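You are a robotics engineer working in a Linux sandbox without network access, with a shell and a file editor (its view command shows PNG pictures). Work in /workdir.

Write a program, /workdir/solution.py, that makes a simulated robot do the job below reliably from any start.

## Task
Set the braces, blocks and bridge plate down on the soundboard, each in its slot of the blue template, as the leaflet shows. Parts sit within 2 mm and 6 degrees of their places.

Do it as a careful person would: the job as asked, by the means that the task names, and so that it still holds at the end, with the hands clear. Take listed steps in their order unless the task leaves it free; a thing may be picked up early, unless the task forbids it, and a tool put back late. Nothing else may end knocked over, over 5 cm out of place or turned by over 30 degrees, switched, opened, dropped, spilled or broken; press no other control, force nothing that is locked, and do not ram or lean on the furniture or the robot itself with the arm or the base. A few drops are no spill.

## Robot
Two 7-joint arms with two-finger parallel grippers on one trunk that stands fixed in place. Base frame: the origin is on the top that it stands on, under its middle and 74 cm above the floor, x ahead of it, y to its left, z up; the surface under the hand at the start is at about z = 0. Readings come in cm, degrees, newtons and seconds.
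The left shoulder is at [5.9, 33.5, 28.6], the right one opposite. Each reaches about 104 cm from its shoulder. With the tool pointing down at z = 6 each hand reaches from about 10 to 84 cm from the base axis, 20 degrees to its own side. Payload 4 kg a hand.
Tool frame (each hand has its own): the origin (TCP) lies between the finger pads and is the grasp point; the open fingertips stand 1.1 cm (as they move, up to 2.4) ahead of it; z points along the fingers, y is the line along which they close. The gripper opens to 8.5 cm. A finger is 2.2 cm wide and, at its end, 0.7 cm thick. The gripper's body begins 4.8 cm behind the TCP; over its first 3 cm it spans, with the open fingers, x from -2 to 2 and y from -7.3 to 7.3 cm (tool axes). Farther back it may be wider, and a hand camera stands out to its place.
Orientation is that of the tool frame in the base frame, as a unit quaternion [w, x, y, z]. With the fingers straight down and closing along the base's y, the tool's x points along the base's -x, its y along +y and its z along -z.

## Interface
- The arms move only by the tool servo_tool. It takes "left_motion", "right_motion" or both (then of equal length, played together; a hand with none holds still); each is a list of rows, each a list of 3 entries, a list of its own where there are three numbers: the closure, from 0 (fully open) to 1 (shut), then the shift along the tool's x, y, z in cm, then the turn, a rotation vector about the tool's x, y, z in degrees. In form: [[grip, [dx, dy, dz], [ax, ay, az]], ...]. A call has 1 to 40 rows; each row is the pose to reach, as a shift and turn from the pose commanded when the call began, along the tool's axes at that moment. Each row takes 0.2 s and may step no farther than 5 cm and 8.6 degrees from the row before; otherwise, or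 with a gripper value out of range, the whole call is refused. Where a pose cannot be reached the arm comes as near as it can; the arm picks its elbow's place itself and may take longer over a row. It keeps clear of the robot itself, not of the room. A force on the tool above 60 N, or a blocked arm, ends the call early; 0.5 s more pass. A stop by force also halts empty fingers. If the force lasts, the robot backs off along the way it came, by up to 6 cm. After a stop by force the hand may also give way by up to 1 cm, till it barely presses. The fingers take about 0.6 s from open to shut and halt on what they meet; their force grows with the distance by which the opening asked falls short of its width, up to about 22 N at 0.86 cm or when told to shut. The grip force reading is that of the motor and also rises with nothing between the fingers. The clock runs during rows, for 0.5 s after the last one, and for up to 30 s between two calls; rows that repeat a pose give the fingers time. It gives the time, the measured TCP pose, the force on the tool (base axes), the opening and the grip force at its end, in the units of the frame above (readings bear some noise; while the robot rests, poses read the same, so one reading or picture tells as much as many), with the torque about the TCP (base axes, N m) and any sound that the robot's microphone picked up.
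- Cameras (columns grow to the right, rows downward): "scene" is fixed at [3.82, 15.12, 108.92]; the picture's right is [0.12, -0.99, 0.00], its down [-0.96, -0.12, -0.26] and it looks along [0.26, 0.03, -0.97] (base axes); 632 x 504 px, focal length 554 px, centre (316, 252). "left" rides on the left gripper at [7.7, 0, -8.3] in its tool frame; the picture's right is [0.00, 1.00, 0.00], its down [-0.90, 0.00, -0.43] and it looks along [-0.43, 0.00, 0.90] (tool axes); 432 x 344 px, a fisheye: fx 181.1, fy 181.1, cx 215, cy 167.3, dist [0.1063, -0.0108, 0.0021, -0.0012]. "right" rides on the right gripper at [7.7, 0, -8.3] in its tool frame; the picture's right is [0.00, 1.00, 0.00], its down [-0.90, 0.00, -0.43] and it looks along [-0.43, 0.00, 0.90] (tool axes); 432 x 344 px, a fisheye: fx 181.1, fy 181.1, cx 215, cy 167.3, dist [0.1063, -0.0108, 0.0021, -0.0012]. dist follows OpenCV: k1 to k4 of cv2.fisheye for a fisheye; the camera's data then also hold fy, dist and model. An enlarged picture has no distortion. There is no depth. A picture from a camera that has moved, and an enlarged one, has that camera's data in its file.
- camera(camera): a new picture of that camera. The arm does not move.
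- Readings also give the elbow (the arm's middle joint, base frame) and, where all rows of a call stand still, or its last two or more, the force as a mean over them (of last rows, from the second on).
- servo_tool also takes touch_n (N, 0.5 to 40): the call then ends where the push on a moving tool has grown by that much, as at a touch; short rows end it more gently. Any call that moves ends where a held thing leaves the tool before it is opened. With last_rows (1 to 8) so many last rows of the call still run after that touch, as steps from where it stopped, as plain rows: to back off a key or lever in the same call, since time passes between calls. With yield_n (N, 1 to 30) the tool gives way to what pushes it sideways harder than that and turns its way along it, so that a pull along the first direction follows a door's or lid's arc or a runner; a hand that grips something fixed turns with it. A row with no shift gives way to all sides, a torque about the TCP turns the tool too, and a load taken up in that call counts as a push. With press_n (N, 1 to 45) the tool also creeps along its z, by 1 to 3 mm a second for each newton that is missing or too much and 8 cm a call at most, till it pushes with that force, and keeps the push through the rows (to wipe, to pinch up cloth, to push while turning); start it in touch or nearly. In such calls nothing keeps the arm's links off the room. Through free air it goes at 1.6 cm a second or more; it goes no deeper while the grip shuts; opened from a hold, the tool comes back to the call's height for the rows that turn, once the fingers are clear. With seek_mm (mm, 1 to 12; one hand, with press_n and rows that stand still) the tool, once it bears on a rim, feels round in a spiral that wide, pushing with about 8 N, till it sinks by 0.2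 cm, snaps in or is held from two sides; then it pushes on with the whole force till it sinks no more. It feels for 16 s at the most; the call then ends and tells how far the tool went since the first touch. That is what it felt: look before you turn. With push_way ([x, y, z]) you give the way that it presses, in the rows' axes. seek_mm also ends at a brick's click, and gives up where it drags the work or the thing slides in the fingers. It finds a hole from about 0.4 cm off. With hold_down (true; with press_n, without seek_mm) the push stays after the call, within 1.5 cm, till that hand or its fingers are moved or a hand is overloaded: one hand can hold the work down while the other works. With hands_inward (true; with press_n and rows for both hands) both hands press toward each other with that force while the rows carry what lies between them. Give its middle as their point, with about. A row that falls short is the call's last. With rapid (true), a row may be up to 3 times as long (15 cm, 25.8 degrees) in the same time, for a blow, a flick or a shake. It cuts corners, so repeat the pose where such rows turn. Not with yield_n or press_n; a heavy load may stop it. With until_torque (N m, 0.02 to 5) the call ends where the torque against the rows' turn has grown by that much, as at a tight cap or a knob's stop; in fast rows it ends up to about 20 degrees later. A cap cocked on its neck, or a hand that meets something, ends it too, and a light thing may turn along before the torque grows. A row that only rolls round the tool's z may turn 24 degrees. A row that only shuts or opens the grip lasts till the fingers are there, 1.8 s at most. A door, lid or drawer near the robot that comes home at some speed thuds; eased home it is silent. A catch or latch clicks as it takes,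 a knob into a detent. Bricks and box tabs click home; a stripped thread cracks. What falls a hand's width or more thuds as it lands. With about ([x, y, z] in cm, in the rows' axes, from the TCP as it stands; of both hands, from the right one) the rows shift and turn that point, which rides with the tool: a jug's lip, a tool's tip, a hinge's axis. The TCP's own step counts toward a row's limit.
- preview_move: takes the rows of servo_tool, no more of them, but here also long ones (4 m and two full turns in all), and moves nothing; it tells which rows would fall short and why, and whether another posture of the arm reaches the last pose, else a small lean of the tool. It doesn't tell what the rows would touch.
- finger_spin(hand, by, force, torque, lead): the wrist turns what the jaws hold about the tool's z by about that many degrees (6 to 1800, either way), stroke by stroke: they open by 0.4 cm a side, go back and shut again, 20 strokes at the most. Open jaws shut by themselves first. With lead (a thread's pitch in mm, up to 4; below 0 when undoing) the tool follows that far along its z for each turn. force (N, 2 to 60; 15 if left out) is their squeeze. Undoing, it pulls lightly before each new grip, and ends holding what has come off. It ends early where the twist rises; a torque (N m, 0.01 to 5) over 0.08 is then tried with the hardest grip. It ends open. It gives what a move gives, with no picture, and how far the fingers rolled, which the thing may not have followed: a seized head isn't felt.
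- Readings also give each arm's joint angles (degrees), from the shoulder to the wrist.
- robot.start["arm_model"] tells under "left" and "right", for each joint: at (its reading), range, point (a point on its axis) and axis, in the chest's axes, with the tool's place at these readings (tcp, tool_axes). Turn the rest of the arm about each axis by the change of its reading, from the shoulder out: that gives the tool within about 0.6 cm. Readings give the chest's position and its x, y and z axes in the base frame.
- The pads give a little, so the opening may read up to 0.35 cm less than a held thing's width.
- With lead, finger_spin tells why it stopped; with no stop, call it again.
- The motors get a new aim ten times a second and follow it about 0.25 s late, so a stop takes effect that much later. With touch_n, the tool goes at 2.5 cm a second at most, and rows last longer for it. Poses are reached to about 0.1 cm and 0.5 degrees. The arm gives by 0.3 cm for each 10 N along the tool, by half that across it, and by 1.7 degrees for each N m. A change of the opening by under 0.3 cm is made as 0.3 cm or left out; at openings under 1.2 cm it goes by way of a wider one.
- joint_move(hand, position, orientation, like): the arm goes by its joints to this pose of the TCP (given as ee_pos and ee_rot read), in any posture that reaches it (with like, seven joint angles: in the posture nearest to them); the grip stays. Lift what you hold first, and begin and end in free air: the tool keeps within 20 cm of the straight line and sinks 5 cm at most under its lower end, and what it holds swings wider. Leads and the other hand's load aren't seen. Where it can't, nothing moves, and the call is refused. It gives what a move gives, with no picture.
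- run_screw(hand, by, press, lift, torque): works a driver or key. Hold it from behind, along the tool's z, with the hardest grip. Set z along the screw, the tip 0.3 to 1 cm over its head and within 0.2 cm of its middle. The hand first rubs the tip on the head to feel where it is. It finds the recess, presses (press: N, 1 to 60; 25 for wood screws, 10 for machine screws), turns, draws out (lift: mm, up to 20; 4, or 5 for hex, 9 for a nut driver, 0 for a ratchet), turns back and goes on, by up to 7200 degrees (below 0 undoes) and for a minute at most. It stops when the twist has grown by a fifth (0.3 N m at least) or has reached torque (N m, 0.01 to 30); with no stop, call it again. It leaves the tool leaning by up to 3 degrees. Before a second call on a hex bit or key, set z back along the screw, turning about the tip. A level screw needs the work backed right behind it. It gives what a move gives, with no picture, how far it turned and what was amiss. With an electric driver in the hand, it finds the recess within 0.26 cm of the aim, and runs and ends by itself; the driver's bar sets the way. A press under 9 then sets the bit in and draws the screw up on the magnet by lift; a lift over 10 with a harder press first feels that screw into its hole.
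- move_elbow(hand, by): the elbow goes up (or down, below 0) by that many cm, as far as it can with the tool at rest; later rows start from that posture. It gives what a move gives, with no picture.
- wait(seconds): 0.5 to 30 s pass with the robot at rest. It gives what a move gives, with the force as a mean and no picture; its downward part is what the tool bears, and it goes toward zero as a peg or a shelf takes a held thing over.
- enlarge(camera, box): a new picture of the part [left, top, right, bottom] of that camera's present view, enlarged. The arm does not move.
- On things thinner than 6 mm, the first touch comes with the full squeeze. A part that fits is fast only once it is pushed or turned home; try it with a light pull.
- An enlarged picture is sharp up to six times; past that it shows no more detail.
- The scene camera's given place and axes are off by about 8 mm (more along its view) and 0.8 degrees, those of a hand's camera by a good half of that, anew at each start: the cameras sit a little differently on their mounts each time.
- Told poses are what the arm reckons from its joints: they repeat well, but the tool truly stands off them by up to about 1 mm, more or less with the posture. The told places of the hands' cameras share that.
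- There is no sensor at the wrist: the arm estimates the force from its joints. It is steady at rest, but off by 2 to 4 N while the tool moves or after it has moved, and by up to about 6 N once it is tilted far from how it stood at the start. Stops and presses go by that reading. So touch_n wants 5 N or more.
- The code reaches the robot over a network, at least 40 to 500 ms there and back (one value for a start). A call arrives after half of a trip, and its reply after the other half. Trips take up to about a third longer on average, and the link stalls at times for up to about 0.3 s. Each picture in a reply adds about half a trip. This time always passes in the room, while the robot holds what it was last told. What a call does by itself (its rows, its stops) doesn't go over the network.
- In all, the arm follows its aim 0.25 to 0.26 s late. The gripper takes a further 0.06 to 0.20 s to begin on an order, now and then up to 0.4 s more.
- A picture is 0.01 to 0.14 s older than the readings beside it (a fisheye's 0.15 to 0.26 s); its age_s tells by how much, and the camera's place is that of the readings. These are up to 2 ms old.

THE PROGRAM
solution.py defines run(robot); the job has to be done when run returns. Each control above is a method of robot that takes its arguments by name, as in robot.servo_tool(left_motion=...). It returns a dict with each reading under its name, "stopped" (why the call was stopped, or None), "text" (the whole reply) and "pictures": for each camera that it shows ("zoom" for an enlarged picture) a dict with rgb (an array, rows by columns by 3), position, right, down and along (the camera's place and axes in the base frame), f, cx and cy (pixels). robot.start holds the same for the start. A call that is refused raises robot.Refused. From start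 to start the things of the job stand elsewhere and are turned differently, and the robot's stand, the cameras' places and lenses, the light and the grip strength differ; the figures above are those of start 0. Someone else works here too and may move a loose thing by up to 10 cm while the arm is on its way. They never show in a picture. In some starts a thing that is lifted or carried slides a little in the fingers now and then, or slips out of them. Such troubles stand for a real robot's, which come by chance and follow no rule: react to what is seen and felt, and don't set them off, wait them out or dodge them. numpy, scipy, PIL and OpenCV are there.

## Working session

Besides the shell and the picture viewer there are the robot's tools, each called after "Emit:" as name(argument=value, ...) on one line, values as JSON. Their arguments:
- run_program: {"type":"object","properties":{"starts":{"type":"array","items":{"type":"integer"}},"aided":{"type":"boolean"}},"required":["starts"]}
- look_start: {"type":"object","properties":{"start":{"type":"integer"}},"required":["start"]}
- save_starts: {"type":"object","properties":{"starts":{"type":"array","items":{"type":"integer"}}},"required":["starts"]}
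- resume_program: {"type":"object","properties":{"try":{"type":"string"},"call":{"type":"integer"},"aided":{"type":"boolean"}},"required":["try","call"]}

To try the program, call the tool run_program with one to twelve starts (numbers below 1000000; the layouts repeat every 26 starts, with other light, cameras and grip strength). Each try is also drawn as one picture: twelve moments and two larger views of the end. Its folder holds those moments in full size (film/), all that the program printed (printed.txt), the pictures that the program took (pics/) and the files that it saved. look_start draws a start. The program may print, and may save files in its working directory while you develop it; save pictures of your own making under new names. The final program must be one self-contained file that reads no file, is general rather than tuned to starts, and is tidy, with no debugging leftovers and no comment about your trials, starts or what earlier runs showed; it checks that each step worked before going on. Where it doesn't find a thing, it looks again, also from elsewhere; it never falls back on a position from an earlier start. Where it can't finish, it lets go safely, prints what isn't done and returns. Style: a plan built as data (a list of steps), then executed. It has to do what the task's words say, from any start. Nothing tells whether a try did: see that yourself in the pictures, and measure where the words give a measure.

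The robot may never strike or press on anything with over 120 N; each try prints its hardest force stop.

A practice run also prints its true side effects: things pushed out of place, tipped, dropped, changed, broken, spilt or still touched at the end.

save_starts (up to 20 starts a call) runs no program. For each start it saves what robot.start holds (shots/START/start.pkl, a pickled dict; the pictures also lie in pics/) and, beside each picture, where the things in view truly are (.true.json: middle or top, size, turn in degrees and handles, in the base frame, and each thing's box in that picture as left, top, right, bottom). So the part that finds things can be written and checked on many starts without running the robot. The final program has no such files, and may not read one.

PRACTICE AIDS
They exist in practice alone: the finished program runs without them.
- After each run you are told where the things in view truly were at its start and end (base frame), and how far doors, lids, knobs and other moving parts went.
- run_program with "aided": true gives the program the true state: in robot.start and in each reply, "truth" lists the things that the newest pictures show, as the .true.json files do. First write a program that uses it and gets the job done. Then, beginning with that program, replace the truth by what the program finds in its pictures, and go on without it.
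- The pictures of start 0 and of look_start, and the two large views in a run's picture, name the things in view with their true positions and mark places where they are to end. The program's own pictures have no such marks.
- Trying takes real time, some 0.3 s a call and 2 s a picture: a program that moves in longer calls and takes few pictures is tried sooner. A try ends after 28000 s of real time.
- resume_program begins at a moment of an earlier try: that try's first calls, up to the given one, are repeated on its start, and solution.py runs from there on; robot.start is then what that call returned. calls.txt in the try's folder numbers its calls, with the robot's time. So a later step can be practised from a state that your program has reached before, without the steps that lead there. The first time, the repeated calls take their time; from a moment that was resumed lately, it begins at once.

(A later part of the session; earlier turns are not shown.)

```bash
cd /workdir; cat src/50_room* src/60_hand* src/70_grasp*
```

```text
# ---------------------------------------------------------------- what stands in the way

LEAFLET_LEAN = 0.45  # cm backward for each cm of height
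TRAVEL_FLOOR = 5.5   # over the tallest part
HOVER_FLOOR = TRAVEL_FLOOR + 1.5
TABLE_GRID = floor_grid(1.0)
JOINT_SWEEP = np.array((1, 1, 0.8, 0.8, 0.5, 0.5, 0.2))  # how much each joint moves the arm about


class Walls:
    """The walls and the leaflet, taken to stand where the wood of the table is seen to end."""

    def __init__(self, views, template):
        grid = floor_grid(0.5)
        seen = np.any([is_wood(view.colours(view.project(grid))) for view in views], axis=0)
        _, labels = cv2.connectedComponents(cv2.morphologyEx(seen.astype(np.uint8), cv2.MORPH_OPEN, None))
        by_board = np.linalg.norm(grid - template[:3, 3], axis=2) < 18
        table = labels == np.argmax(np.bincount(labels[by_board], minlength=2)[1:]) + 1
        askew = wrap(heading(template[:2, 0]), 90)
        self.sides = [self.side(grid[table], flat(0, 0, 0, askew + way)) for way in (0, 90, -90)]
        ends = np.where(table, grid[..., 0], -99).max(axis=0)
        ends = cv2.morphologyEx(ends[None], cv2.MORPH_CLOSE, np.ones((1, 5)))[0]
        inside = (ends > template[0, 3] + 10) & (grid[0, :, 1] < self.sides[1][1] - 6)
        self.leaflet = np.c_[ends, grid[0, :, 1]][inside][::2]

    @staticmethod
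    def side(points, frame):
        """The line along the frame's x that the wood reaches over 12 cm at least: normal and offset."""
        ahead, aside, _ = local(frame, points).T
        strips = np.round(aside)
        return frame[:3, 0], sorted(ahead[strips == strip].max() for strip in np.unique(strips))[-12]

    def gaps(self, spheres):
        x, y, z, radius = spheres.T
        gaps = np.min([offset - spheres[:, :3] @ normal for normal, offset in self.sides], axis=0) - radius
        near = x + radius + 3 > self.leaflet[:, 0].min() + LEAFLET_LEAN * z
        ahead = self.leaflet[:, 0] + (LEAFLET_LEAN * z - x)[near, None]
        apart = np.hypot(np.maximum(ahead, 0) / np.hypot(1, LEAFLET_LEAN), self.leaflet[:, 1] - y[near, None])
        gaps[near] = np.minimum(gaps[near], apart.min(axis=1) - radius[near])
        return gaps


def gaps_to_box(spheres, foot, size):
    """How far each sphere is from a box, given by the middle of its underside."""
    beyond = abs(local(foot, spheres[:, :3]) - (0, 0, size[2] / 2)) - np.divide(size, 2)
    return np.linalg.norm(np.maximum(beyond, 0), axis=1) + np.minimum(beyond.max(axis=1), 0) - spheres[:, 3]


def gaps_to_spheres(spheres, others):
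    return (cdist(spheres[:, :3], others[:, :3]) - others[:, 3]).min(axis=1) - spheres[:, 3]


class Room:
    """All that is known to stand about. Its gaps are what is left over a safety margin."""

    def __init__(self, hands, template, walls):
        self.hands, self.template, self.walls = hands, template, walls
        self.fixed = np.vstack([CAMERA_POST] + [hand.chain.column for hand in hands])
        self.loose, self.seated = [], {}
        self.rests = None  # the plate's rest, in a list, once the plate has been seen
        self.bare = np.zeros(TABLE_GRID.shape[:2], bool)

    @property
    def parts(self):
        return self.loose + list(self.seated.values())

    def other(self, hand):
        return self.hands[hand is self.hands[0]]

    def boxes(self, skip=None):
        return ([(part.foot, part.stance.size) for part in self.parts if part is not skip]
                + [(foot, REST_SIZE) for foot in self.rests or []])

    def rested(self, part):
        """The part, let down onto whatever is under it."""
        level = flat(*part.foot[:2, 3], 0, heading(part.foot[:2, 0]))
        if part.shape is PLATE and self.rests is None:
            return replace(part, foot=raised(level, REST_SIZE[2]))
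        runs = np.linspace(-1, 1, 41) * (part.stance.size[0] / 2 - 0.3)
        points = move(level, np.outer(runs, (1, 0, 0)))
        spots = local(self.template, points)
        tops = np.where(on_soundboard(spots), TEMPLATE_TOP, BOARD_TOP * on_board(spots))
        for foot, size in self.boxes():
            under = (abs(local(foot, points)[:, :2]) < np.divide(size[:2], 2)).all(axis=1)
            tops[under] = np.maximum(tops[under], foot[2, 3] + size[2])
        slopes = np.linspace(-0.5, 0.5, 201)
        lifts = (tops - np.outer(slopes, runs)).max(axis=1)
        best = np.argmin(lifts + 0.01 * abs(slopes))
        return replace(part, foot=raised(level, lifts[best]) @ pose(turn=(0, -heading((1, slopes[best])), 0)))

    def gap_to_furniture(self, spheres):
        return min(self.walls.gaps(spheres).min() - 0.8, gaps_to_spheres(spheres, self.fixed).min() - 0.5)

    def gap_to_parts(self, point):
        return min((gaps_to_box(np.r_[point, 0][None], *box)[0] for box in self.boxes()), default=np.inf)

    def gap_to_boxes(self, spheres, skip=None):
        boxes = self.boxes(skip) + [(self.template @ foot, size) for foot, size in BOARD]
        return min(gaps_to_box(spheres, *box).min() for box in boxes)

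    def gap_to_things(self, spheres, skip=None):
        """To the parts, the board and the table."""
        low = spheres[spheres[:, 2] - spheres[:, 3] < 9]
        return min(self.gap_to_boxes(low, skip), lowest(low)) - 0.08 if len(low) else 3.0

    def without(self, *parts):
        room = copy.copy(self)
        room.loose = [other for other in self.loose if other not in parts]
        return room

    def bare_spots(self):
        return TABLE_GRID[::3, ::3][self.bare[::3, ::3]]

    def is_bare(self, spheres):
        """Whether the table has been seen bare all round under the spheres."""
        rows, columns = (spheres[:, :2] - TABLE_GRID[0, 0, :2]).round().astype(int).T
        inner = cv2.erode(self.bare.astype(np.uint8), None, iterations=2, borderValue=0)
        return inner[rows.clip(0, len(inner) - 1), columns.clip(0, inner.shape[1] - 1)].all()

    def gap_in_travel(self, hand, postures, riding, other_at=PARKING):
        spheres = hand.chain.body(postures, riding).reshape(-1, 4)
        other = self.other(hand).chain.body(other_at, HAND_ROUGHLY)[0]
        return min(self.gap_to_furniture(spheres), lowest(spheres) - TRAVEL_FLOOR,
                   gaps_to_spheres(spheres, other).min() - 2)

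    def route(self, hand, start, goal, *setting):
        """The postures by which the arm gets from `start` to `goal` in straight joint moves; or None.

        Where the straight move is not free, two random trees grow toward each other.
        """
        needed = min(1.0, self.gap_in_travel(hand, [start, goal], *setting)) - 0.25

        def free(a, b):
            postures = np.linspace(a, b, int(abs(a - b).max() / 2.5) + 2)[::-1]
            if hand.refused and cdist(postures[:-1], hand.refused).min() < 6:
                return False
            return all(self.gap_in_travel(hand, postures[first::4], *setting) > needed for first in (0, 2, 1, 3)
                       if first < len(postures))

        def grow(ways, aim):
            """Adds steps toward `aim` to a tree. Returns the way there, if it gets there."""
            way = ways[np.argmin(np.linalg.norm(([way[-1] for way in ways] - aim) * JOINT_SWEEP, axis=1))]
            for stop in np.linspace(way[-1], aim, int(np.linalg.norm((way[-1] - aim) * JOINT_SWEEP) / 12) + 2)[1:]:
                if not free(way[-1], stop):
                    return None
                way = way + [stop]
                ways.append(way)
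            return way

        if free(start, goal):
            return [goal]
        if not free(goal, goal):
            return None
        trees, chance = ([[start]], [[goal]]), np.random.default_rng(0)
        for attempt in range(1500):
            own, other = trees[attempt % 2], trees[1 - attempt % 2]
            near = chance.choice([own[chance.integers(len(own))][-1], start + chance.random() * (goal - start)])
            count = len(own)
            grow(own, np.clip(near + chance.normal(0, min(10 + attempt / 5, 35), 7), *hand.chain.handy_range))
            joined = grow(other, own[-1][-1]) if len(own) > count else None
            if joined:
                way = (own[-1] + joined[-2::-1])[::-1 if attempt % 2 else 1]
                stops, index = [], 0
                while index < len(way) - 1:
                    index = next(ahead for ahead in range(len(way) - 1, index, -1)
                                 if ahead == index + 1 or free(way[index], way[ahead]))
                    stops.append(way[index])
                return stops
        return None


# ---------------------------------------------------------------- driving a hand

class Trouble(Exception):
    """Something did not go as it should; the step may be tried again, after a look at the place `near`."""

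    def __init__(self, why, near=None):
        super().__init__(why)
        self.near = near


class Hand:
    """An arm with its gripper and camera, and the latest readings of it."""

    def __init__(self, robot, name):
        start = robot.start
        self.robot, self.name = robot, name
        self.chain = Chain(start["arm_model"][name], from_axes(start["chest position"], start["chest axes"]))
        self.camera = Camera(start["pictures"][name])
        self.asked, self.refused = FULL_OPENING, []  # the opening asked for, and postures that the arm refused
        self.load, self.held, self.span = None, None, 0  # the part in the hand, its pose there and its width
        self.read(start)
        self.aim = self.tool
        self.overview = View(start["pictures"][name], self.camera, self.tool)

    def read(self, reply):
        axes = Rotation.from_quat(np.roll(reply[f"{self.name}_ee_rot"], -1)).as_matrix().T
        self.tool = from_axes(reply[f"{self.name}_ee_pos"], axes)
        self.angles = np.array(reply[f"{self.name}_joint angles"], float)
        self.opening = reply[f"{self.name}_gripper_width"]
        self.force = np.array(reply[f"{self.name}_force"], float)
        self.stopped = reply["stopped"]
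        if self.stopped:
            self.aim = self.tool
        if self.load is not None and self.opening < self.span - 0.35:
            dropped, self.load = self.load, None
            raise Trouble(f"the {dropped.shape.name} slipped out of the fingers", near=self.tool[:3, 3])

    @property
    def riding(self):
        """Spheres of the gripper and its load, in the tool frame."""
        if self.load is None:
            return hand_shape(round(self.opening, 1))
        return loaded_hand(self.opening, self.load.shape, self.held)

    def play(self, poses, **options):
        """Goes through the poses, a row each. Returns whether the call ran to its end."""
        steps = [inv(self.aim) @ goal for goal in poses]
        rows = [[1 - self.asked / FULL_OPENING, step[:3, 3].tolist(), turn_of(step).tolist()] for step in steps]
        reply = self.robot.servo_tool(**{f"{self.name}_motion": rows}, **options)
        self.aim = poses[-1]
        self.read(reply)
        return not self.stopped

    def slide(self, goal, stride=1.5, **options):
        """Goes straight to `goal`, by `stride` cm a row at most."""
        distance, angle = gap_between(self.aim, goal)
        count = min(40, int(max(distance / stride, angle / 4)) + 1)
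        return self.play([between(self.aim, goal, (row + 1) / count) for row in range(count)], **options)

    def set_opening(self, opening):
        self.asked = min(opening, FULL_OPENING)
        self.play([self.aim])

    def grip(self, width):
        """Closes gently on something that wide. Returns whether the fingers found it."""
        for opening in (width + 0.3, width - 0.2, 0):
            self.set_opening(opening)
        self.span = self.opening
        return abs(self.opening - width) < 0.14

    def release(self, opening):
        self.load = None
        self.set_opening(opening)

    def swing(self, angles, goal, leg=50):
        """Goes by the joints to the pose `goal` in the posture `angles`. Returns whether the arm took the way.

        The legs are short enough to be straight; where the arm refuses one, it is offered shorter ones.
        """
        count = int(abs((angles - self.angles) * (1, 1, 1, 1, 1, 1, 0.4)).max() / leg) + 1
        for share, like in enumerate(np.linspace(self.angles, angles, count + 1)[1:], 1):
            aim = goal if share == count else self.chain.forward(like)[0]
            try:
                reply = self.robot.joint_move(
                    hand=self.name, position=aim[:3, 3].tolist(), like=like.tolist(),
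                    orientation=np.roll(Rotation.from_matrix(aim[:3, :3]).as_quat(), 1).tolist())
            except self.robot.Refused:
                if leg > 15:
                    return self.swing(angles, goal, 15)
                self.refused.append(like)
                return False
            self.aim = aim
            self.read(reply)
            if self.stopped:
                raise Trouble(f"the {self.name} arm was stopped: {self.stopped}")
        return True

    def over(self, goal):
        """Goes level till the tool stands over `goal`."""
        self.slide(raised(goal, self.aim[2, 3] - goal[2, 3]))

    def settle(self, goal):
        """Goes to `goal` and makes up for what the arm then falls short."""
        self.slide(goal)
        for _ in range(3):
            distance, angle = gap_between(self.tool, goal)
            if distance < 0.025 and angle < 0.1:
                break
            self.play([self.aim @ inv(self.tool) @ goal])
            self.aim = goal

    def rise(self):
        """Goes straight up to the height of travel."""
        lacking = HOVER_FLOOR - lowest(placed(self.tool, self.riding))
        if lacking > 1:
            self.slide(raised(self.aim, lacking))

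    def pixels(self, tool, points):
        """Where points show in the whole picture, with the tool at that pose."""
        return self.overview.project(move(self.overview.tool, local(tool, points)))

    def look(self, points):
        """Comes to rest and takes an enlarged picture of the points, as far as the camera sees them."""
        self.read(self.robot.wait(seconds=0.5))
        pixels, size = self.pixels(self.tool, points), self.overview.rgb.shape[1::-1]
        low, high = np.clip([pixels.min(axis=0), pixels.max(axis=0)], (95, 0), (size[0] - 95, 235))
        side = max(*(high - low), 72)
        corner = np.clip((low + high - side) / 2, 0, np.subtract(size, side))
        reply = self.robot.enlarge(camera=self.name, box=np.r_[corner, corner + side].astype(int).tolist())
        return View(reply["pictures"]["zoom"], self.camera, self.tool)


# ---------------------------------------------------------------- choosing a grasp

SWIVELS = (0, 30, -30, 60, -60, 90, -90)
PITCHES = (0, 12, -12, 22, -22, 32, 42, 52, 62)
ROLLS = (0, 12, -12, 22, -22, 30, -30)
PLAYS = ((1.4, 0.3), (1.0, 0.15), (0.7, 0))  # how much wider than a part the fingers open, with that gap outside


def tool_turn(yaw, pitch=0, roll=0):
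    """Fingers down, the camera on the side facing away from `yaw`; with pitch above 0 it is on top."""
    return flat(0, 0, 0, yaw) @ POINTING_DOWN @ pose(turn=(0, pitch, 0)) @ pose(turn=(roll, 0, 0))


@dataclass(eq=False)
class Grasp:
    tool: np.ndarray     # in the part's frame, as the fingers close
    holding: np.ndarray  # the same once it is lifted: slanting pads tip the part till it lies flat on them
    width: float
    cost: float = 0
    exact: bool = False  # by the sides and without tipping it: good enough to go straight to the slot


def finger_pose(turn, width, height, shift):
    """The tool's pose that has the fingertips at that height, closing along y at x = shift."""
    tip = tip_reach(width)
    tips = move(turn, [(x * PAD_WIDTH / 2, y * width / 2, tip) for x in (-1, 1) for y in (-1, 1)])
    bearing = move(turn, (-np.clip(2 * turn[2, 0], -0.7, 0.7), 0, tip))
    return shifted(turn, (shift - bearing[0], -bearing[1], height - tips[:, 2].min()))


@functools.cache
def grasps_of(stance):
    """The ways to take a part in that stance, the plainest first."""
    shape, (length, width, height) = stance.shape, stance.size
    farthest = np.abs(shape.corners[-4:, 0]).min() - (0.4 if shape.pale else 1.2)
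    shifts = [0] + [way * shift for shift in ((0.5,) if length < 5.5 else (1.5, 3, 5, 7.5)) if shift <= farthest
                    for way in (1, -1)]
    tip_height = shape.tip_height if stance.standing else max(0.12, height / 2 - 0.7)
    ways = [(0, width, tip_height, shift, abs(shift) / 2) for shift in shifts]
    if length < FULL_OPENING - 2:
        ends = stance.frame[1, 3] - 0.3 * np.sign(stance.frame[1, 3]) if shape.pale else 0
        ways += [(90, length, 0.12 if shape.pale else tip_height, ends + shift, 3 + abs(shift))
                 for shift in ((0, 0.65, -0.65) if stance.standing else (0,))]
    grasps = []
    for (across, span, low, shift, cost), yaw, pitch, roll in itertools.product(ways, (0, 180), PITCHES, ROLLS):
        if roll and (across or not stance.standing):
            continue
        tool, holding = (inv(stance.frame) @ flat(0, 0, 0, across)
                         @ finger_pose(tool_turn(yaw, pitch, slant), span, tips, shift)
                         for slant, tips in ((roll, low - span / 2 * np.sin(np.radians(abs(roll)))), (0, low)))
        cost += abs(pitch) / (10 if pitch > 0 else 6) + abs(roll) / 3
        grasps.append(Grasp(tool, holding, span, cost, stance.standing and not (across or roll)))
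    return sorted(grasps, key=lambda grasp: grasp.cost)


@dataclass
class Reach:
    """How a hand gets down to a part: from `hover`, in the posture `angles`, with that opening."""
    part: Part
    tool: np.ndarray
    hover: np.ndarray
    angles: np.ndarray
    opening: float


def plan_reach(room, hand, part, holding, width, drop=0):
    """How the hand can take or leave the part where it is given, if need be `drop` higher; or None."""
    tool = part.frame @ holding
    tool = raised(tool, np.clip(0.1 - lowest(placed(tool, hand_shape(round(width, 1)))), 0, drop))
    for play, gap in PLAYS:
        fingers = hand_shape(round(width + play + 2 * gap, 1))
        if room.gap_to_things(placed(tool, fingers), skip=part) > 0:
            break
    else:
        return None
    hover = raised(tool, HOVER_FLOOR - lowest(placed(tool, loaded_hand(width + play, part.shape, inv(holding)))))
    if room.gap_to_furniture(placed(tool, fingers)) < 0:
        return None
    for swivel in SWIVELS:
        low = hand.chain.posture(tool, swivel)
        high = None if low is None else hand.chain.follow(hover, low)
        if high is not None and hand.chain.slack(high) > 2:
            body = hand.chain.body([low, (low + high) / 2, high], fingers).reshape(-1, 4)
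            if room.gap_to_furniture(body) > 0:
                return Reach(part, tool, hover, high, width + play)
    return None


@dataclass
class Transfer:
    """A part's way from where it is to another place."""
    hand: Hand
    grasp: Grasp
    pick: Reach
    put: Reach
    to_slot: bool

    def is_free(self, room):
        riding = loaded_hand(self.grasp.width, self.pick.part.shape, inv(self.grasp.holding))
        return room.route(self.hand, self.pick.angles, self.put.angles, riding) is not None


def offers(hands, grasps):
    """Pairs of hand and grasp in tiers of equal merit, the best first."""
    pairs = sorted(((grasp.cost + 2.5 * rank, hand, grasp) for rank, hand in enumerate(hands) for grasp in grasps),
                   key=lambda pair: pair[0])
    return [[pair[1:] for pair in tier] for _, tier in itertools.groupby(pairs, key=lambda pair: pair[0])]


def is_ready(part):
    """Whether a part stands level on the table, or the plate on its rest, so that its height is known."""
    heights = (0, REST_SIZE[2]) if part.shape is PLATE else (0,)
    return part.stance.standing and part.foot[2, 2] > 0.9999 and np.isclose(part.foot[2, 3], heights).any()


def plan_setting(room, hands, part, seat):
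    """Yields the transfers that take the part straight to its seat, the best first."""
    seat = raised(seat, max(0, SLOT_DEPTH + 0.1 - part.shape.tip_height))  # as deep as the fingertips let it
    ends = [replace(part, foot=seat @ turn) for turn in (pose(), HALF_TURN)[:1 + part.shape.reversible]]
    for tier in offers(hands, [grasp for grasp in grasps_of(part.stance) if grasp.exact and is_ready(part)]):
        transfers = []
        for hand, grasp in tier:
            pick = plan_reach(room, hand, part, grasp.tool, grasp.width)
            puts = [plan_reach(room.without(part), hand, end, grasp.holding, grasp.width) for end in ends if pick]
            transfers += [Transfer(hand, grasp, pick, put, True) for put in puts if put]
        yield from sorted(transfers, key=lambda way: abs(way.pick.angles - way.put.angles).max()
                          + abs(way.pick.angles - way.hand.angles).max() / 2)


def free_places(room, size, near):
    """Poses on bare table at which a thing of that size would stand well clear of all else, the nearest first."""
    spots, end = room.bare_spots(), (size[0] / 2, 0, 0)
    footprint = beads(end, np.negative(end), 2.4 + size[1] / 2, 1.5)
    for spot in spots[np.argsort(np.linalg.norm(spots - near, axis=1))]:
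        for yaw in range(0, 360, 45):
            spheres = placed(flat(*spot, yaw), footprint)
            if room.is_bare(spheres) and room.gap_to_boxes(spheres) > 0 and room.gap_to_furniture(spheres) > 6:
                yield flat(*spot, yaw)


def plan_puts(room, hand, part, holding, width, places):
    """Yields the ways to leave a held part at one of the places: standing if the grasp allows, else as it lay."""
    for stance in dict.fromkeys((standing(part.shape), part.stance)):
        if (stance.frame @ holding)[2, 2] < -0.3:
            ends = (replace(part, stance=stance, foot=place) for place in places)
            yield from filter(None, (plan_reach(room, hand, end, holding, width, drop=1.1) for end in ends))


def plan_staging(room, hands, part, seat=None):
    """Yields the transfers that stand the part at a free place, from which it can go to `seat`."""
    others, places = room.without(part), None
    for hand, grasp in itertools.chain(*offers(hands, grasps_of(part.stance))):
        pick = plan_reach(room, hand, part, grasp.tool, grasp.width)
        if pick is None:
            continue
        places = places or list(itertools.islice(free_places(others, part.shape.size, part.middle), 400))
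        for put in plan_puts(others, hand, part, grasp.holding, grasp.width, places):
            if put.part.stance.standing and (seat is None or any(plan_setting(others, hands, put.part, seat))):
                yield Transfer(hand, grasp, pick, put, False)
                break
```

```bash
cd /workdir; cat src/80_worker* src/90_job*
```

```text
# ---------------------------------------------------------------- moving about and looking

def around(points, radius):
    """The corners of a level square round each point."""
    return (np.reshape(points, (-1, 1, 3)) + rectangle(2 * radius, 2 * radius, 0)).reshape(-1, 3)


def side_offsets(part, sides):
    """Where a camera may stand, from the part, to see it from those sides."""
    return [part.foot[:3, :3] @ (x, side * y, z) for x, y, z in ((0, 17, 19), (9, 17, 20), (-9, 17, 20), (0, 15, 26))
            for side in sides]


class Worker:
    """Moves the arms through the room and keeps what is known of it up to date."""

    def __init__(self, robot):
        self.hands = [Hand(robot, name) for name in ("left", "right")]
        overviews = [hand.overview for hand in self.hands]
        template = spot_template(overviews)
        self.room = Room(self.hands, template, Walls(overviews, template))
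        self.able = []   # the hands whose cameras are calibrated
        self.hints = []  # places where something showed that could not be made out

    def travel(self, hand, angles, goal=None):
        """Takes the arm to a posture, with the other one out of the way. Returns whether there was a free way."""
        other = self.room.other(hand)
        if angles is not PARKING:
            self.park(other)
        goal = hand.chain.forward(angles)[0] if goal is None else goal
        for _ in range(4):
            stops = self.room.route(hand, hand.angles, angles, hand.riding, other.angles)
            if stops is None:
                break
            if all(hand.swing(stop, goal if stop is angles else hand.chain.forward(stop)[0]) for stop in stops):
                return True
        return False

    def park(self, hand):
        if abs(hand.angles - PARKING).max() > 15 and not self.travel(hand, PARKING):
            raise Trouble(f"the {hand.name} arm has no free way to its rest")

    def look(self, hand, points):
        view = hand.look(points)
        other = self.room.other(hand)
        view.hidden = view.behind(np.vstack([
            self.room.fixed, hand.chain.body(hand.angles, hand_shape(round(hand.opening, 1)))[0],
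            other.chain.body(other.angles, HAND_ROUGHLY)[0]]))
        view.hidden[[0, -1]] = view.hidden[:, [0, -1]] = 1
        return view

    def viewpoints(self, hand, target, eyes, yaws):
        """Yields postures that put the camera at one of the eyes, with the target in plain sight."""
        for pitch, swivel, eye in itertools.product((0, 20, -20, 40), SWIVELS[:3], eyes):
            if gaps_to_spheres(beads(eye, target + 2 * unit(eye - target), 0, 1), self.room.fixed).min() < 0:
                continue
            goals = [pose(eye) @ tool_turn(yaw, pitch) @ pose(-LENS) for yaw in yaws]
            askew = [np.linalg.norm((hand.pixels(goal, target) - (215, 110)) / (110, 65)) for goal in goals]
            postures = [hand.chain.posture(goal, swivel) for goal, off in zip(goals, askew) if off < 1]
            postures = [angles for angles in postures
                        if angles is not None and self.room.gap_in_travel(hand, angles, hand.riding) > 0.5]
            if postures:
                yield min(postures, key=lambda angles: abs(angles - hand.angles).max())

    def face(self, target, offsets, hands=None, yaws=range(0, 360, 30)):
        """Takes a camera to one of the offsets from the target, the earlier the better. Returns its hand, or None."""
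        for hand in hands or self.hands_for(target):
            for angles in itertools.islice(self.viewpoints(hand, target, [target + way for way in offsets], yaws), 3):
                if self.travel(hand, angles):
                    return hand
        return None

    def hands_for(self, point):
        """The hands with a calibrated camera, the handier for that place first."""
        return sorted(self.able, key=lambda hand: np.linalg.norm(point - hand.chain.shoulder)
                      + 25 * (abs(hand.angles - PARKING).max() < 15))

    def calibrate(self, hand):
        """Finds how the hand's camera sits, from views of the template that are turned against each other."""
        room, views = self.room, []
        inward = heading(hand.chain.shoulder - room.template[:3, 3])
        offsets = [(0, 0, 26)] + [move(flat(0, 0, 0, inward + way), (9, 0, 25)) for way in (180, 0, 90, -90)]
        for turn, x, y in ((-135, -6, 0), (-45, 5, 3), (45, -6, 0), (135, 5, -3)):
            target = move(room.template, (x, y, 0))
            if self.face(target, offsets, [hand], [inward + turn + by for by in (0, 20, -20)]):
                views.append(self.look(hand, around(target, 20)))
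        template = calibrate(views, room.template, [part.corners for part in room.parts]) if len(views) > 1 else None
        if template is not None:
            self.able.append(hand)
            room.template, room.walls = template, Walls([each.overview for each in self.hands], template)
            for view in views:
                self.note(view)

    def review(self, wood, part):
        """Checks a known part against the wood that a view shows. Returns whether the view casts doubt on it."""
        room, view = self.room, wood.view
        others = room.without(part)
        wood = wood.without(grown(view.cover([other.corners for other in others.parts]), 2))
        expected = cv2.countNonZero(view.cover([part.corners]) & wood.clear)
        if not view.sees_well(part.middle) or expected < 150 or wood.in_sight(part).mean() < 0.4:
            return False
        patch = wood.at(part)
        if len(patch.pixels) < 0.2 * expected or len(patch.rim) < 12:
            room.loose.remove(part)
            return False
        fitted = patch.fitted(part, others.rested)
        if patch.match(fitted) < 0.5:
            return True
        part.foot = fitted.foot
        return False

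    def discover(self, patch, doubted):
        """Adds the part that a patch shows, in place of the doubted ones that it overlaps."""
        room = self.room
        part = patch.recognised(room.without(*doubted).rested)
        if part:
            room.loose = [old for old in room.loose if old not in doubted or not patch.overlap(old)] + [part]
            if part.shape is PLATE and room.rests is None:
                room.rests = [raised(part.foot, -REST_SIZE[2])]
        return part

    def note(self, view):
        """Brings the list of loose parts up to date with a view. Returns the parts that it casts doubt on."""
        room = self.room
        pale, dark = woods(view, room.template)
        doubted = [part for part in list(room.loose) if self.review(pale if part.shape.pale else dark, part)]
        for wood, bridging in itertools.product((dark, pale), (3, 1)):
            known = grown(view.cover([part.corners for part in room.parts if part not in doubted]), 2)
            rests = view.cover([move(foot, cuboid(*np.add(REST_SIZE, 0.8))) for foot in room.rests or []])
            for patch in wood.without(known).pieces(bridging):
                spot = view.on_plane(patch.pixels.mean(axis=0), 1)
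                if (room.walls.gaps(np.r_[spot, 0][None])[0] > 0.3 and rests[patch.mask > 0].mean() < 0.85
                        and not (view.sees_well(spot) and self.discover(patch, doubted))
                        and bridging == 1 and 0.8 < len(patch.pixels) * view.grain(spot) ** 2 < 80):
                    self.hints.append(spot)
        colours = view.colours(view.project(TABLE_GRID))
        room.bare |= (is_wood(colours) & (abs(paleness(colours)) < 0.02) & view.spared(view.hidden, TABLE_GRID)
                      & ~on_board(local(room.template, TABLE_GRID)))
        return [part for part in doubted if part in room.loose]

    def missing(self):
        """The lengths of the parts that are still to be set and have not been seen."""
        return (Counter(step.shape.size[0] for step in PLAN if step not in self.room.seated)
                - Counter(part.shape.size[0] for part in self.room.loose))

    def examine(self, spot, earlier_eyes):
        """Looks at a place from a new side, if possible with nothing fixed in front of it or behind it."""
        def crowding(offset):
            sight = np.linspace(np.r_[spot + offset, 0], np.r_[spot + (0, 0, 1), 5], 25)
            return -min(0, gaps_to_spheres(sight, self.room.fixed).min())

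        offsets = [(0, 0, 30)] + [move(flat(0, 0, 0, way), (aside, 0, 27))
                                  for aside in (11, 19) for way in range(0, 360, 45)]
        offsets = [offset for offset in offsets if all(np.linalg.norm(spot + offset - eye) > 10 for eye in earlier_eyes)]
        hand = self.face(spot, sorted(offsets, key=crowding)[:7])
        if hand:
            self.note(self.look(hand, around(spot, 18)))
            earlier_eyes.append(move(hand.tool, LENS))

    def search(self, found, near=None):
        """Looks at what has not been made out, and twice over the table, till found() holds or all is seen."""
        room, visits, eyes = self.room, [], []
        grid = [move(room.template, (x, y, -TEMPLATE_TOP)) for x in range(-45, 28, 18) for y in range(-27, 28, 18)]
        grid = [spot for spot in grid if room.walls.gaps(np.r_[spot, 0][None])[0] > 0] * 2
        self.hints += [] if near is None else [near * (1, 1, 0) + (0, 0, 1)]
        while not found():
            middle = np.mean([part.middle for part in room.loose] or [room.template[:3, 3]], axis=0)
            spots = [(spot, 0) for spot in self.hints if room.gap_to_parts(spot) > 1] + [(spot, 14) for spot in grid]
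            repeats = [sum(np.linalg.norm(spot - visit) < 5 for visit in visits) for spot, _ in spots]
            costs = [toll + 25 * count + np.linalg.norm(spot - (middle if near is None else near)) if count < 2
                     else np.inf for (spot, toll), count in zip(spots, repeats)]
            if min(costs) == np.inf:
                return False
            spot = spots[np.argmin(costs)][0]
            self.examine(spot, eyes if repeats[np.argmin(costs)] else [])
            visits.append(spot)
            eyes += [move(hand.tool, LENS) for hand in self.hands]
        self.hints = []
        return True

    def confirm(self, view, part):
        """Measures a part anew, as far as the view shows it."""
        before = part.foot
        doubted = self.note(view)
        distance, angle = gap_between(before, part.foot)
        if part in doubted:
            raise self.lost(part, f"the {part.shape.name} does not look as it did")
        if part not in self.room.loose or distance > 1.5 or angle > 20:
            raise Trouble(f"the {part.shape.name} is not where it was", near=part.middle)

    def lost(self, part, why):
        """Forgets where a part is, so that it is looked for anew. Returns the trouble."""
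        self.room.loose.remove(part)
        return Trouble(why, near=part.middle)

    def find_notch(self, part):
        """Looks at a cross brace from the side to learn which of the two it is and which way it faces."""
        marks = move(part.frame, [(-NOTCH_X, 0, 0.9), (NOTCH_X, 0, 0.9)])
        offsets = [offset for offset in side_offsets(part, (1, -1)) if self.room.gap_to_boxes(
            np.vstack([beads(mark, part.middle + offset, 0.3, 0.3) for mark in marks]), skip=part) > 0]
        while hand := self.face(part.middle, offsets):
            view = self.look(hand, around(part.corners[:4], 2))
            self.confirm(view, part)
            options = [Part(standing(shape), part.foot @ turn, True)
                       for shape in (WIDE_BRACE, SLIM_BRACE) for turn in (pose(), HALF_TURN)]
            options.sort(key=lambda option: notch_evidence(view, option))
            best, second = (notch_evidence(view, option) for option in options[:-3:-1])
            if best > max(0.025, 1.5 * second):
                self.room.loose[self.room.loose.index(part)] = options[-1]
                return
            offsets = [offset for offset in offsets if np.linalg.norm(part.middle + offset - view.eye[:3, 3]) > 4]
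        raise Trouble("the notch of a cross brace does not show")


# ---------------------------------------------------------------- the job

VIEW_HEIGHT = 1.6  # of a held part over the template while both are measured: clear of the seated braces


class Job(Worker):
    def take(self, hand, part, grasp):
        """Measures the part twice more on the way down, grips it and lifts it."""
        for height in (2.5, 0):
            self.confirm(self.look(hand, around(part.corners, 4)), part)
            reach = plan_reach(self.room, hand, part, grasp.tool, grasp.width)
            if reach is None:
                raise Trouble(f"there is no room for the fingers at the {part.shape.name}")
            if abs(reach.opening - hand.asked) > 0.1:
                hand.set_opening(reach.opening)
            hand.over(reach.tool)
            if not hand.slide(raised(reach.tool, height), touch_n=7):
                raise self.lost(part, f"the fingers met something at the {part.shape.name}")
        hand.settle(reach.tool)
        if not hand.grip(grasp.width):
            hand.release(reach.opening)
            if part.shape is PLATE:
                self.room.rests = []
            raise self.lost(part, f"the fingers missed the {part.shape.name}")
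        self.room.loose.remove(part)
        miss = (inv(part.frame @ grasp.tool) @ hand.tool)[:3, 3]
        hand.load, hand.held = part, inv(grasp.holding @ pose(miss * (1, 0, 1)))
        hand.rise()

    def carry(self, hand, reach):
        if not self.travel(hand, reach.angles, reach.hover):
            raise Trouble(f"there is no free way for the {hand.load.shape.name}")

    def set_down(self, hand, reach):
        """Leaves the held part on the table."""
        self.carry(hand, reach)
        hand.slide(raised(reach.tool, 1.8))
        hand.slide(raised(reach.tool, -0.6), stride=0.25, touch_n=5)
        hand.release(reach.opening)
        self.room.loose.append(reach.part)
        hand.rise()

    def showing_places(self, hand, seat):
        """Poses beside the seat at which the held part's end would show against the blue, the best first."""
        shape, lens = hand.load.shape, local(hand.held, LENS)
        end = shape.corners[np.sign(lens[0]) * shape.corners[:, 0] > 0]
        end = np.vstack([end + (np.sign(lens[0]) * out, 0, 0) for out in (0, 0.3, 0.6)])

        def flaws(frame):
            eye, spots = move(frame, lens), move(frame, end)
            behind = eye + (spots - eye) * (eye[2] / (eye[2] - spots[:, 2:]))
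            return 10 * (1 - on_blue(behind).mean()) + np.linalg.norm(frame[:2, 3] - seat[:2, 3]) / 2

        frames = [raised(seat, VIEW_HEIGHT - seat[2, 3]) @ pose((x, side * (y + shape.size[1]), 0))
                  for x in (0, 1.5, -1.5) for y in (0.6, 1.2, 2) for side in (1, -1)]
        for frame in sorted(frames, key=flaws):
            tool = self.room.template @ frame @ inv(hand.held)
            angles = hand.chain.follow(tool, hand.angles)
            if angles is not None and hand.chain.slack(angles) > 1:
                spheres = hand.chain.body(angles, hand.riding)[0]
                if self.room.gap_to_furniture(spheres) > -0.3 and self.room.gap_to_things(spheres) > 0:
                    yield tool

    def line_up(self, hand, seat):
        """Measures the held part and the template in one view. Returns the tool's pose that seats the part."""
        room, shape = self.room, hand.load.shape
        for tool in itertools.islice(self.showing_places(hand, seat), 3):
            hand.over(tool)
            hand.slide(tool)
            view = self.look(hand, around(move(tool @ hand.held, shape.corners[:4]), 4 if shape.pale else 5.5))
            held = Part(standing(shape), hand.tool @ hand.held)
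            template = fit_template(view, room.template, [part.corners for part in room.parts + [held]])
            if template is not None:
                higher = template[2, 3] - TEMPLATE_TOP
                frame = fit_held(view, raised(held.frame, higher), shape)
                if frame is not None:
                    hand.held = inv(hand.tool) @ raised(frame, -higher)
                    return template @ seat @ inv(frame) @ hand.tool
        raise Trouble(f"the {shape.name} does not show in the hand")

    def insert(self, hand, goal):
        """Lowers the held part and feels for the slot. Returns whether it sank in."""
        hand.over(goal)
        hand.settle(raised(goal, 1.8 if hand.load.shape is SLIM_BRACE else 0.8))
        hand.slide(raised(goal, -0.3), stride=0.25, touch_n=5)
        for _ in range(3):
            if hand.tool[2, 3] - goal[2, 3] < 0.15:
                break
            hand.play([hand.aim], press_n=6, seek_mm=3, push_way=(-hand.tool[2, :3]).tolist())
            hand.aim = hand.tool
        return hand.tool[2, 3] - goal[2, 3] < 0.15

    def seat(self, hand, step, reach):
        """Sets the held part into its slot and lets go."""
        seat = inv(self.room.template) @ reach.part.frame
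        for _ in range(3):
            goal = self.line_up(hand, seat)
            if self.insert(hand, goal):
                hand.release(reach.opening)
                self.room.seated[step] = Part(standing(step.shape), self.room.template @ step.seat)
                hand.rise()
                return
            hand.slide(raised(goal, VIEW_HEIGHT + SLOT_DEPTH))
        raise Trouble(f"the {step.shape.name} does not go into its slot")

    def verdicts(self, step, side):
        """Whether each end of a part shows in its seat, as seen from one side; None for an end that does not show."""
        room, part = self.room, self.room.seated[step]
        hand = self.face(part.middle, side_offsets(part, [side]))
        length, verdicts = step.shape.size[0], []
        for x in ([0] if length < 11 else [-length / 4, length / 4]) if hand else []:
            view = self.look(hand, around(move(part.frame, (x, 0, 0)), 7))
            template = fit_template(view, room.template, [each.corners for each in room.parts])
            others = [each.corners for each in room.parts if each is not part]
            verdicts.append(None if template is None else shows_seated(view, template, step, others))
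        return verdicts

    def sits(self, step):
        """Looks at a part from one side, and from the other if it is flat or in doubt."""
        verdicts = self.verdicts(step, 1)
        if step.shape is PLATE or not verdicts or not all(verdicts):
            verdicts += self.verdicts(step, -1)
        return verdicts.count(False) <= (step.shape is not PLATE and verdicts.count(True) > 1)

    def rub_in(self, hand, reach):
        """Presses a fingertip on the plate and circles, so that it slides into its slot."""
        hand.set_opening(0)
        if self.travel(hand, reach.angles, reach.hover):
            hand.slide(raised(reach.tool, 1.5))
            hand.slide(raised(reach.tool, -0.5), stride=0.25, touch_n=5)
            circles = [shifted(hand.aim, move(flat(0, 0, 0, angle), (0.3 * np.sin(np.radians(angle / 6)), 0, 0)))
                       for angle in range(30, 1081, 30)]
            hand.play(circles, press_n=6, push_way=(-hand.tool[2, :3]).tolist())
            hand.rise()

    def candidates(self, step):
        """The loose parts that a step could use, the nearest to its slot first."""
        room, seat = self.room, self.room.template @ step.seat
        while True:
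            parts = [part for part in room.loose if part.shape.size[0] == step.shape.size[0]]
            fitting = [part for part in parts if not step.shape.notch_z or part.facing_known and part.shape is step.shape]
            unknown = [part for part in parts if not part.facing_known]
            if fitting or not any(map(is_ready, unknown)):
                return sorted(fitting or unknown, key=lambda part: np.linalg.norm(part.middle - seat[:3, 3]))
            self.find_notch(next(filter(is_ready, unknown)))

    def transfers(self, step):
        """Yields ways to get on with a step: a part goes to its seat, or to a better place."""
        room, seat, parts = self.room, self.room.template @ step.seat, self.candidates(step)
        for plan in (plan_setting, plan_staging):
            for part in parts:
                yield from plan(room, self.hands_for(part.middle), part, seat)

    def advance(self, step, tried):
        """Makes one transfer toward a step. Returns whether there was one to try."""
        for transfer in itertools.islice(self.transfers(step), 12):
            hand = transfer.hand
            if tried[hand, transfer.grasp] > 1 or not transfer.is_free(self.room):
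                continue
            hand.set_opening(transfer.pick.opening)
            if self.travel(hand, transfer.pick.angles, transfer.pick.hover):
                tried[hand, transfer.grasp] += 1
                self.take(hand, transfer.pick.part, transfer.grasp)
                if not transfer.to_slot:
                    self.set_down(hand, transfer.put)
                    return True
                self.carry(hand, transfer.put)
                self.seat(hand, step, transfer.put)
                if not self.sits(step):
                    print(f"The {step.shape.name} does not sit in its slot.")
                return True
        return False

    def recover(self):
        """Gets both hands up, and empty."""
        room = self.room
        for hand in self.hands:
            hand.rise()
            if hand.load is not None:
                places = list(itertools.islice(free_places(room, hand.load.shape.size, hand.tool[:3, 3]), 400))
                reaches = plan_puts(room, hand, hand.load, inv(hand.held), hand.span, places)
                for reach in itertools.islice(reaches, 8):
                    if room.route(hand, hand.angles, reach.angles, hand.riding):
                        self.set_down(hand, reach)
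                        break

    def do(self, step):
        tried, near = Counter(), None
        for _ in range(8):
            try:
                self.recover()
                if not self.search(lambda: step.shape.size[0] not in self.missing(), near):
                    print(f"The {step.shape.name} is not to be seen.")
                    return
                near = None
                if not self.advance(step, tried):
                    print(f"There is no way to take the {step.shape.name}.")
                    return
            except Trouble as trouble:
                print(f"Trying again: {trouble}.")
                near = trouble.near
            if step in self.room.seated:
                return

    def prepare(self):
        for hand in self.hands[::-1]:
            self.calibrate(hand)
        self.search(lambda: not self.missing())


def run(robot):
    job = Job(robot)
    job.prepare()
    for step in PLAN:
        job.do(step)
    job.recover()
    print("Not done:", [step.shape.name for step in PLAN if step not in job.room.seated])
```

```bash
cd /workdir; cat dev/wrap.py dev/t_note.py dev/devbuild.sh dev/build.sh dev/v.sh dev/lg.py dev/offline.py dev/t_plan.py
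```

```text
# ======== development wrapper
import pickle, time, traceback, os
np.set_printoptions(precision=2, suppress=True, linewidth=220)
LOG = []; T0 = time.time(); NCALL = [0]
def _wrap(cls, name, after=None, before=None):
    old = getattr(cls, name) if not isinstance(cls, dict) else cls[name]
    def new(*a, **k):
        if before: before(*a, **k)
        r = old(*a, **k)
        if after: after(r, *a, **k)
        return r
    if isinstance(cls, dict): cls[name] = new
    else: setattr(cls, name, new)
_print = print
def _p(*a): _print('[%d %.0fs]' % (NCALL[0], time.time() - T0), *a, flush=True)
print = _p
def _d(f): return '%s %.1f' % (f[:3, 3], heading(f[:2, 0]))
def _pd(p): return '%s%s %s' % (p.shape.name, '' if p.stance.standing else ' FALLEN%d' % stances_of(p.shape).index(p.stance), _d(p.foot))
def _e(a, b):
    e = inv(a) @ b
    return '%s mm %s deg' % (np.round(e[:3, 3] * 10, 1), np.round(turn_of(e), 2))
def _pack(p): return (p.shape.name, p.frame, stances_of(p.shape).index(p.stance), p.foot, p.facing_known)
class _Robot:
    def __init__(self, r): self.r, self.start, self.Refused, self.last = r, r.start, r.Refused, r.start
    def __getattr__(self, n):
        def f(**k):
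            NCALL[0] += 1
            try:
                self.last = out = getattr(self.r, n)(**k)
            except self.Refused as e:
                NCALL[0] -= 1
                _p('REFUSED', n, e, k.get('hand'), np.array(k.get('like', 0)), 'from', np.array(self.last[k.get('hand', 'left') + '_joint angles']))
                raise
            if out.get('stopped') or 'seek_mm' in k: _p('   ', n, {a: b for a, b in k.items() if 'motion' not in a and a not in ('like', 'orientation', 'push_way', 'position')}, 'STOP', str(out.get('stopped'))[:90])
            return out
        return f
def _look(v, self, hand, points):
    v.call = NCALL[0]
    LOG.append(dict(call=NCALL[0], hand=hand.name, picture=v.picture, tool=hand.tool, opening=hand.opening, hidden=np.packbits(v.hidden), offset=hand.camera.offset, gains=hand.camera.gains,
                    template=self.room.template, load=hand.load and hand.load.shape.name, held=hand.held, truth=hand.robot.last.get('truth'), rests=self.room.rests, angles=hand.angles,
                    loose=[_pack(p) for p in self.room.loose], seated=[PLAN.index(s) for s in self.room.seated]))
_wrap(Worker, 'look', _look)
_wrap(Worker, 'calibrate', lambda r, s, h: _p('calibrated', h.name, h in s.able, h.camera.offset[:3, 3], turn_of(h.camera.offset), _d(s.room.template), len(s.room.loose)))
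_wrap(Worker, 'find_notch', lambda r, s, p: _p('notch', [_pd(q) for q in s.room.loose if q.facing_known]))
_wrap(Worker, 'examine', lambda r, s, spot, e: _p('   examined', spot[:2], len(s.room.loose), [float(k) for k in s.missing()]))
_wrap(Worker, 'discover', lambda r, s, p, d: r and SNAPS and _p('   discovered', _pd(r), '%.2f' % p.match(r)))
_B = [None]
_wrap(Worker, 'confirm', lambda r, s, v, p: _p('   again', _e(_B[0], p.foot)), lambda s, v, p: _B.__setitem__(0, p.foot))
_wrap(Job, 'take', lambda r, s, h, p, g: _p('   took w=%.2f' % h.opening), lambda s, h, p, g: _p('take', _pd(p), h.name, 'cost %.1f' % g.cost, 'lean', np.round(np.degrees(np.arcsin((p.stance.frame @ g.tool)[:2, 2]))), 'x %.1f' % g.tool[0, 3], 'open %.1f' % h.asked))
_wrap(Job, 'set_down', None, lambda s, h, r: _p('set down', _pd(r.part)))
_wrap(Job, 'verdicts', lambda r, *a: _p('   seated?', r))
def _snap(job, step):
    room = job.room
    SNAPS[NCALL[0]] = dict(step=PLAN.index(step), template=room.template, rests=room.rests, bare=room.bare.copy(), able=[h.name for h in job.able],
        loose=[_pack(p) for p in room.loose], seated=[PLAN.index(s) for s in room.seated],
        hands={h.name: (h.camera.offset, h.asked, h.aim) for h in job.hands})
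    _p('STEP', PLAN.index(step), step.shape.name, len(room.loose))
SNAPS = {}
_wrap(Job, 'do', None, _snap)
_wrap(globals(), 'fit_held', lambda r, v, f, *a: _p('   held', None if r is None else _e(f, r)))
_wrap(globals(), 'fit_template', lambda r, v, f, *a: _p('   template', None if r is None else _e(f, r)))
_wrap(Job, 'insert', lambda r, s, h, g: _p('   insert', r, _e(g, h.tool), 'dz %.1f' % (10 * (h.tool[2, 3] - g[2, 3])), h.force))
_wrap(Trouble, '__init__', lambda r, s, why, near=None: near is not None and _p('   near', near))
_run = run
RESUME = None
def _restore(job, sn):
    room = job.room; SH = {s.shape.name: s.shape for s in PLAN}
    for h in job.hands:
        h.camera.offset, h.asked, h.aim = sn['hands'][h.name]
    room.template, room.rests, room.bare = sn['template'], sn['rests'], sn['bare']
    room.walls = Walls([h.overview for h in job.hands], room.template)
    job.able = [h for h in job.hands if h.name in sn['able']]
    room.loose = [Part(stances_of(SH[n])[k], foot, known) for n, f, k, foot, known in sn['loose']]
    room.seated = {PLAN[k]: Part(standing(PLAN[k].shape), room.template @ PLAN[k].seat) for k in sn['seated']}
def _resumed(robot):
    d, call = RESUME
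    first, snaps = pickle.load(open(d + '/snaps.pkl', 'rb')); sn = snaps[call]; now = robot.start
    robot.start = first; job = Job(robot); NCALL[0] = call
    for h in job.hands: h.read(now)
    _restore(job, sn)
    return job, sn['step']
def _rest(job, k):
    for step in PLAN[k:]: job.do(step)
    job.recover()
def run(robot):
    robot = _Robot(robot)
    try:
        _rest(*_resumed(robot)) if RESUME else _run(robot)
    finally:
        pickle.dump(LOG, open('log.pkl', 'wb')); pickle.dump((robot.start, SNAPS), open('snaps.pkl', 'wb')); _p('end')
        _print('\n'.join([' '] * 1500))
exec(open('/workdir/dev/lg.py').read().split("if __name__")[0])
import time
TR=pickle.load(open('/workdir/dev/truth.pkl','rb'))
run=sys.argv[1];V=load(run);s=int(rundir(run).split('start')[-1])%26
first,snaps=pickle.load(open(rundir(run)+'/snaps.pkl','rb'))
class R:pass
r=R();r.start=first;job=Job(r);room=job.room;room.template=list(snaps.values())[0]['template'];room.walls=Walls([h.overview for h in job.hands],room.template)
last={e.e['hand']:e.camera.offset for e in V.values()}
def label(p,truth):
    t=min(truth,key=lambda t:np.linalg.norm(np.array(t['centre'][:2])-p.middle[:2]));return '%s%s %s z%.1f | %s %.2f'%(p.shape.name,'' if p.stance.standing else ' FALLEN',p.middle[:2],p.foot[2,3],'ok' if t['name'].replace('slim','wide')==p.shape.name else 'WRONG '+t['name'],np.linalg.norm(np.array(t['centre'][:2])-p.middle[:2]))
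for c,v in V.items():
    if c>int(sys.argv[2]):break
    v.camera.offset=last[v.e['hand']];v.hidden[[0,-1]]=v.hidden[:,[0,-1]]=1
    room.seated={PLAN[k]:Part(standing(PLAN[k].shape),room.template@PLAN[k].seat) for k in v.e['seated']}
    if v.e['load']: continue
    old=list(room.loose);job.hints=[];t=time.time();d=job.note(v);truth=(v.e['truth'] or [])+TR[s]
    out=['+'+label(p,truth) for p in room.loose if p not in old]+['-'+label(p,truth) for p in old if p not in room.loose]+['?'+label(p,truth) for p in d]
    if out or len(sys.argv)>3: print(c,v.eye[:3,3].round(),len(room.loose),'%.1fs'%(time.time()-t),'; '.join(out),'hints',[h[:2].round().tolist() for h in job.hints])
cd /workdir; cat src/[0-9]*.py dev/wrap.py $@ > solution.py; python3 -c "import solution"
cd /workdir; cat src/[0-9]*.py > solution.py
grep -v "again \[\|settled\|took\|the force on the tool changed\|template \[\|seated? True" /workdir/runs/$1*/printed.txt | sed 's/servo_tool//; s/STOP stopped in row//; s/; the commanded pose.*//' | cut -c1-${2:-150}
import pickle,sys,glob
sys.path.insert(0,'/workdir');sys.path.insert(0,'/workdir/dev')
exec(''.join(open(f).read() for f in sorted(glob.glob('/workdir/src/[0-9]*.py'))))
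from mont import mont
np.set_printoptions(precision=2,suppress=True,linewidth=220)
SH={s.shape.name:s.shape for s in PLAN}
def rundir(run):
    return sorted(glob.glob(f'/workdir/runs/{run}*'))[0]
def load(run):
    out={}
    for e in pickle.load(open(rundir(run)+'/log.pkl','rb')):
        c=Camera.__new__(Camera);c.offset,c.gains=e['offset'],e['gains']
        v=View(e['picture'],c,e['tool']);v.hidden=np.unpackbits(e['hidden'])[:v.rgb[...,0].size].reshape(v.rgb.shape[:2]);v.e=e;out[e['call']]=v
    return out
def img(v,mask=True):
    im=v.rgb.clip(0,255).astype(np.uint8)[...,::-1].copy()
    if mask: im[(grown(v.hidden,1)-v.hidden)>0]=(255,0,255)
    cv2.putText(im,str(v.e['call']),(4,16),0,.5,(0,255,255));return im
def draw(im,v,corners,col=(0,255,0)):
    cv2.polylines(im,[(v.outline(corners).clip(-9999,9999)*8).astype(np.int32)],True,col,1,cv2.LINE_AA,3)
def dots(im,px,col=(0,0,255)):
    for p in px: cv2.circle(im,tuple((p*8).astype(int).tolist()),8,col,-1,cv2.LINE_AA,3)
if __name__=='__main__' and sys.argv[0].endswith('lg.py'):
    V=load(sys.argv[1]);ims=[]
    for a in sys.argv[4:]:
        lo,hi=(a.split('-')+[a])[:2]
        for k,v in V.items():
            if int(lo)<=k<=int(hi):
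                im=img(v);ims.append(im)
                if v.e['load']: draw(im,v,move(v.tool@v.e['held'],SH[v.e['load']].corners))
                for n,f,*_ in v.e["loose"]:
                    if local(v.eye,f[:3,3])[2]>5: draw(im,v,move(f,SH[n].corners),(255,255,0))
    mont(ims,int(sys.argv[2]),'/tmp/a.png',float(sys.argv[3]))
import pickle,sys,time,glob
sys.path.insert(0,'/workdir');sys.path.insert(0,'/workdir/dev')
exec(''.join(open(f).read() for f in sorted(glob.glob('/workdir/src/[0-9]*.py'))))
np.set_printoptions(precision=1,suppress=True,linewidth=220)
TR=pickle.load(open('/workdir/dev/truth.pkl','rb'))
SH={s.shape.name:s.shape for s in PLAN}
class R: pass
def part_of(t):
    sh=SH[t['name']];return Part(sh,flat(*t['centre'][:2],t['foot_top_z'][0],t['yaw']+(90 if sh in(TAIL_BLOCK,NECK_BLOCK,PLATE) and t['size'][0]<t['size'][1] else 0)),True)
def make(s):
    r=R();r.start=pickle.load(open(f'/workdir/shots/{s}/start.pkl','rb'))
    j=Job(r)
    for h in j.hands: h.angles=PARKING.copy();j.able.append(h)
    T=j.room.template
    c={2:(20.78,23.9),4:(35.7,29)}.get(s,(35.74,-1.23) if T[1,3]>-6 else (35.74,-11.23))
    j.room.template=flat(*c,1.85,-90)
    j.room.loose=[part_of(t) for t in TR[s] if t['name'] in SH]
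    j.room.rest=[shifted(p.frame,(0,0,-.8)) for p in j.room.loose if p.shape is PLATE][0]
    u=local(j.room.template,TABLE_GRID)
    j.room.bare=(u[...,0]<5)&(u[...,1]>-45)&(j.room.walls.gaps(np.c_[TABLE_GRID.reshape(-1,3),np.zeros(TABLE_GRID.size//3)]).reshape(u.shape[:2])>0)
    return j
def describe(g):
    z=g.tool[:3,2];return f'cost{g.cost:.1f} lean({np.degrees(np.arcsin(z[0])):.0f},{np.degrees(np.arcsin(z[1])):.0f}) x{g.tool[0,3]+2.4*z[0]:.1f} w{g.width:.1f}'
def snap(run,call):
    d=sorted(glob.glob(f'/workdir/runs/{run}*'))[0]
    first,snaps=pickle.load(open(d+'/snaps.pkl','rb'));sn=snaps[max(c for c in snaps if c<=call)]
    r=R();r.start=first;job=Job(r);room=job.room
    for h in job.hands:
        h.camera.offset,h.asked,h.aim=sn['hands'][h.name][:3];h.angles=PARKING.copy()
    room.template,room.rest,room.bare=sn['template'],sn['rest'],sn['bare']
    room.walls=Walls([h.overview for h in job.hands],room.template)
    job.able=[h for h in job.hands if h.name in sn['able']]
    room.loose=[Part(SH[n],f,k) for n,f,k in sn['loose']]
    room.seated={PLAN[k]:Part(PLAN[k].shape,room.template@PLAN[k].seat) for k in sn['seated']}
    return job,PLAN[sn['step']]
exec(open('/workdir/dev/offline.py').read())
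for s in map(int,sys.argv[1:]):
    j=make(s);room=j.room;t0=time.time();out=[]
    for step in PLAN:
        seat=room.template@step.seat;t=time.time()
        parts=sorted([p for p in room.loose if p.shape is step.shape],key=lambda p:np.linalg.norm(p.middle-seat[:3,3]))
        if not parts: room.seated[step]=Part(step.shape,seat);continue
        plan=next(((p,pl) for p in parts for pl in plan_setting(room,j.hands_for(p.middle),p,seat)),None)
        if plan is None:
            plan=next(((p,pl) for p in parts for pl in plan_staging(room,j.hands_for(p.middle),p,seat)),None)
            if plan is None: out.append(f'NONE {step.shape.name} {parts[0].middle}');plan=(parts[0],None)
            else: out.append(f'stage {step.shape.name} {plan[0].middle} {plan[1][0].name} {describe(plan[1][1])} to {plan[1][3].frame[:2,3]} {time.time()-t:.0f}s')
        elif plan[1][1].cost>3: out.append(f'{step.shape.name} {describe(plan[1][1])}')
        room.loose.remove(plan[0]);room.seated[step]=Part(step.shape,seat)
    print(s,'%.0fs'%(time.time()-t0),' | '.join(out),flush=True)
```

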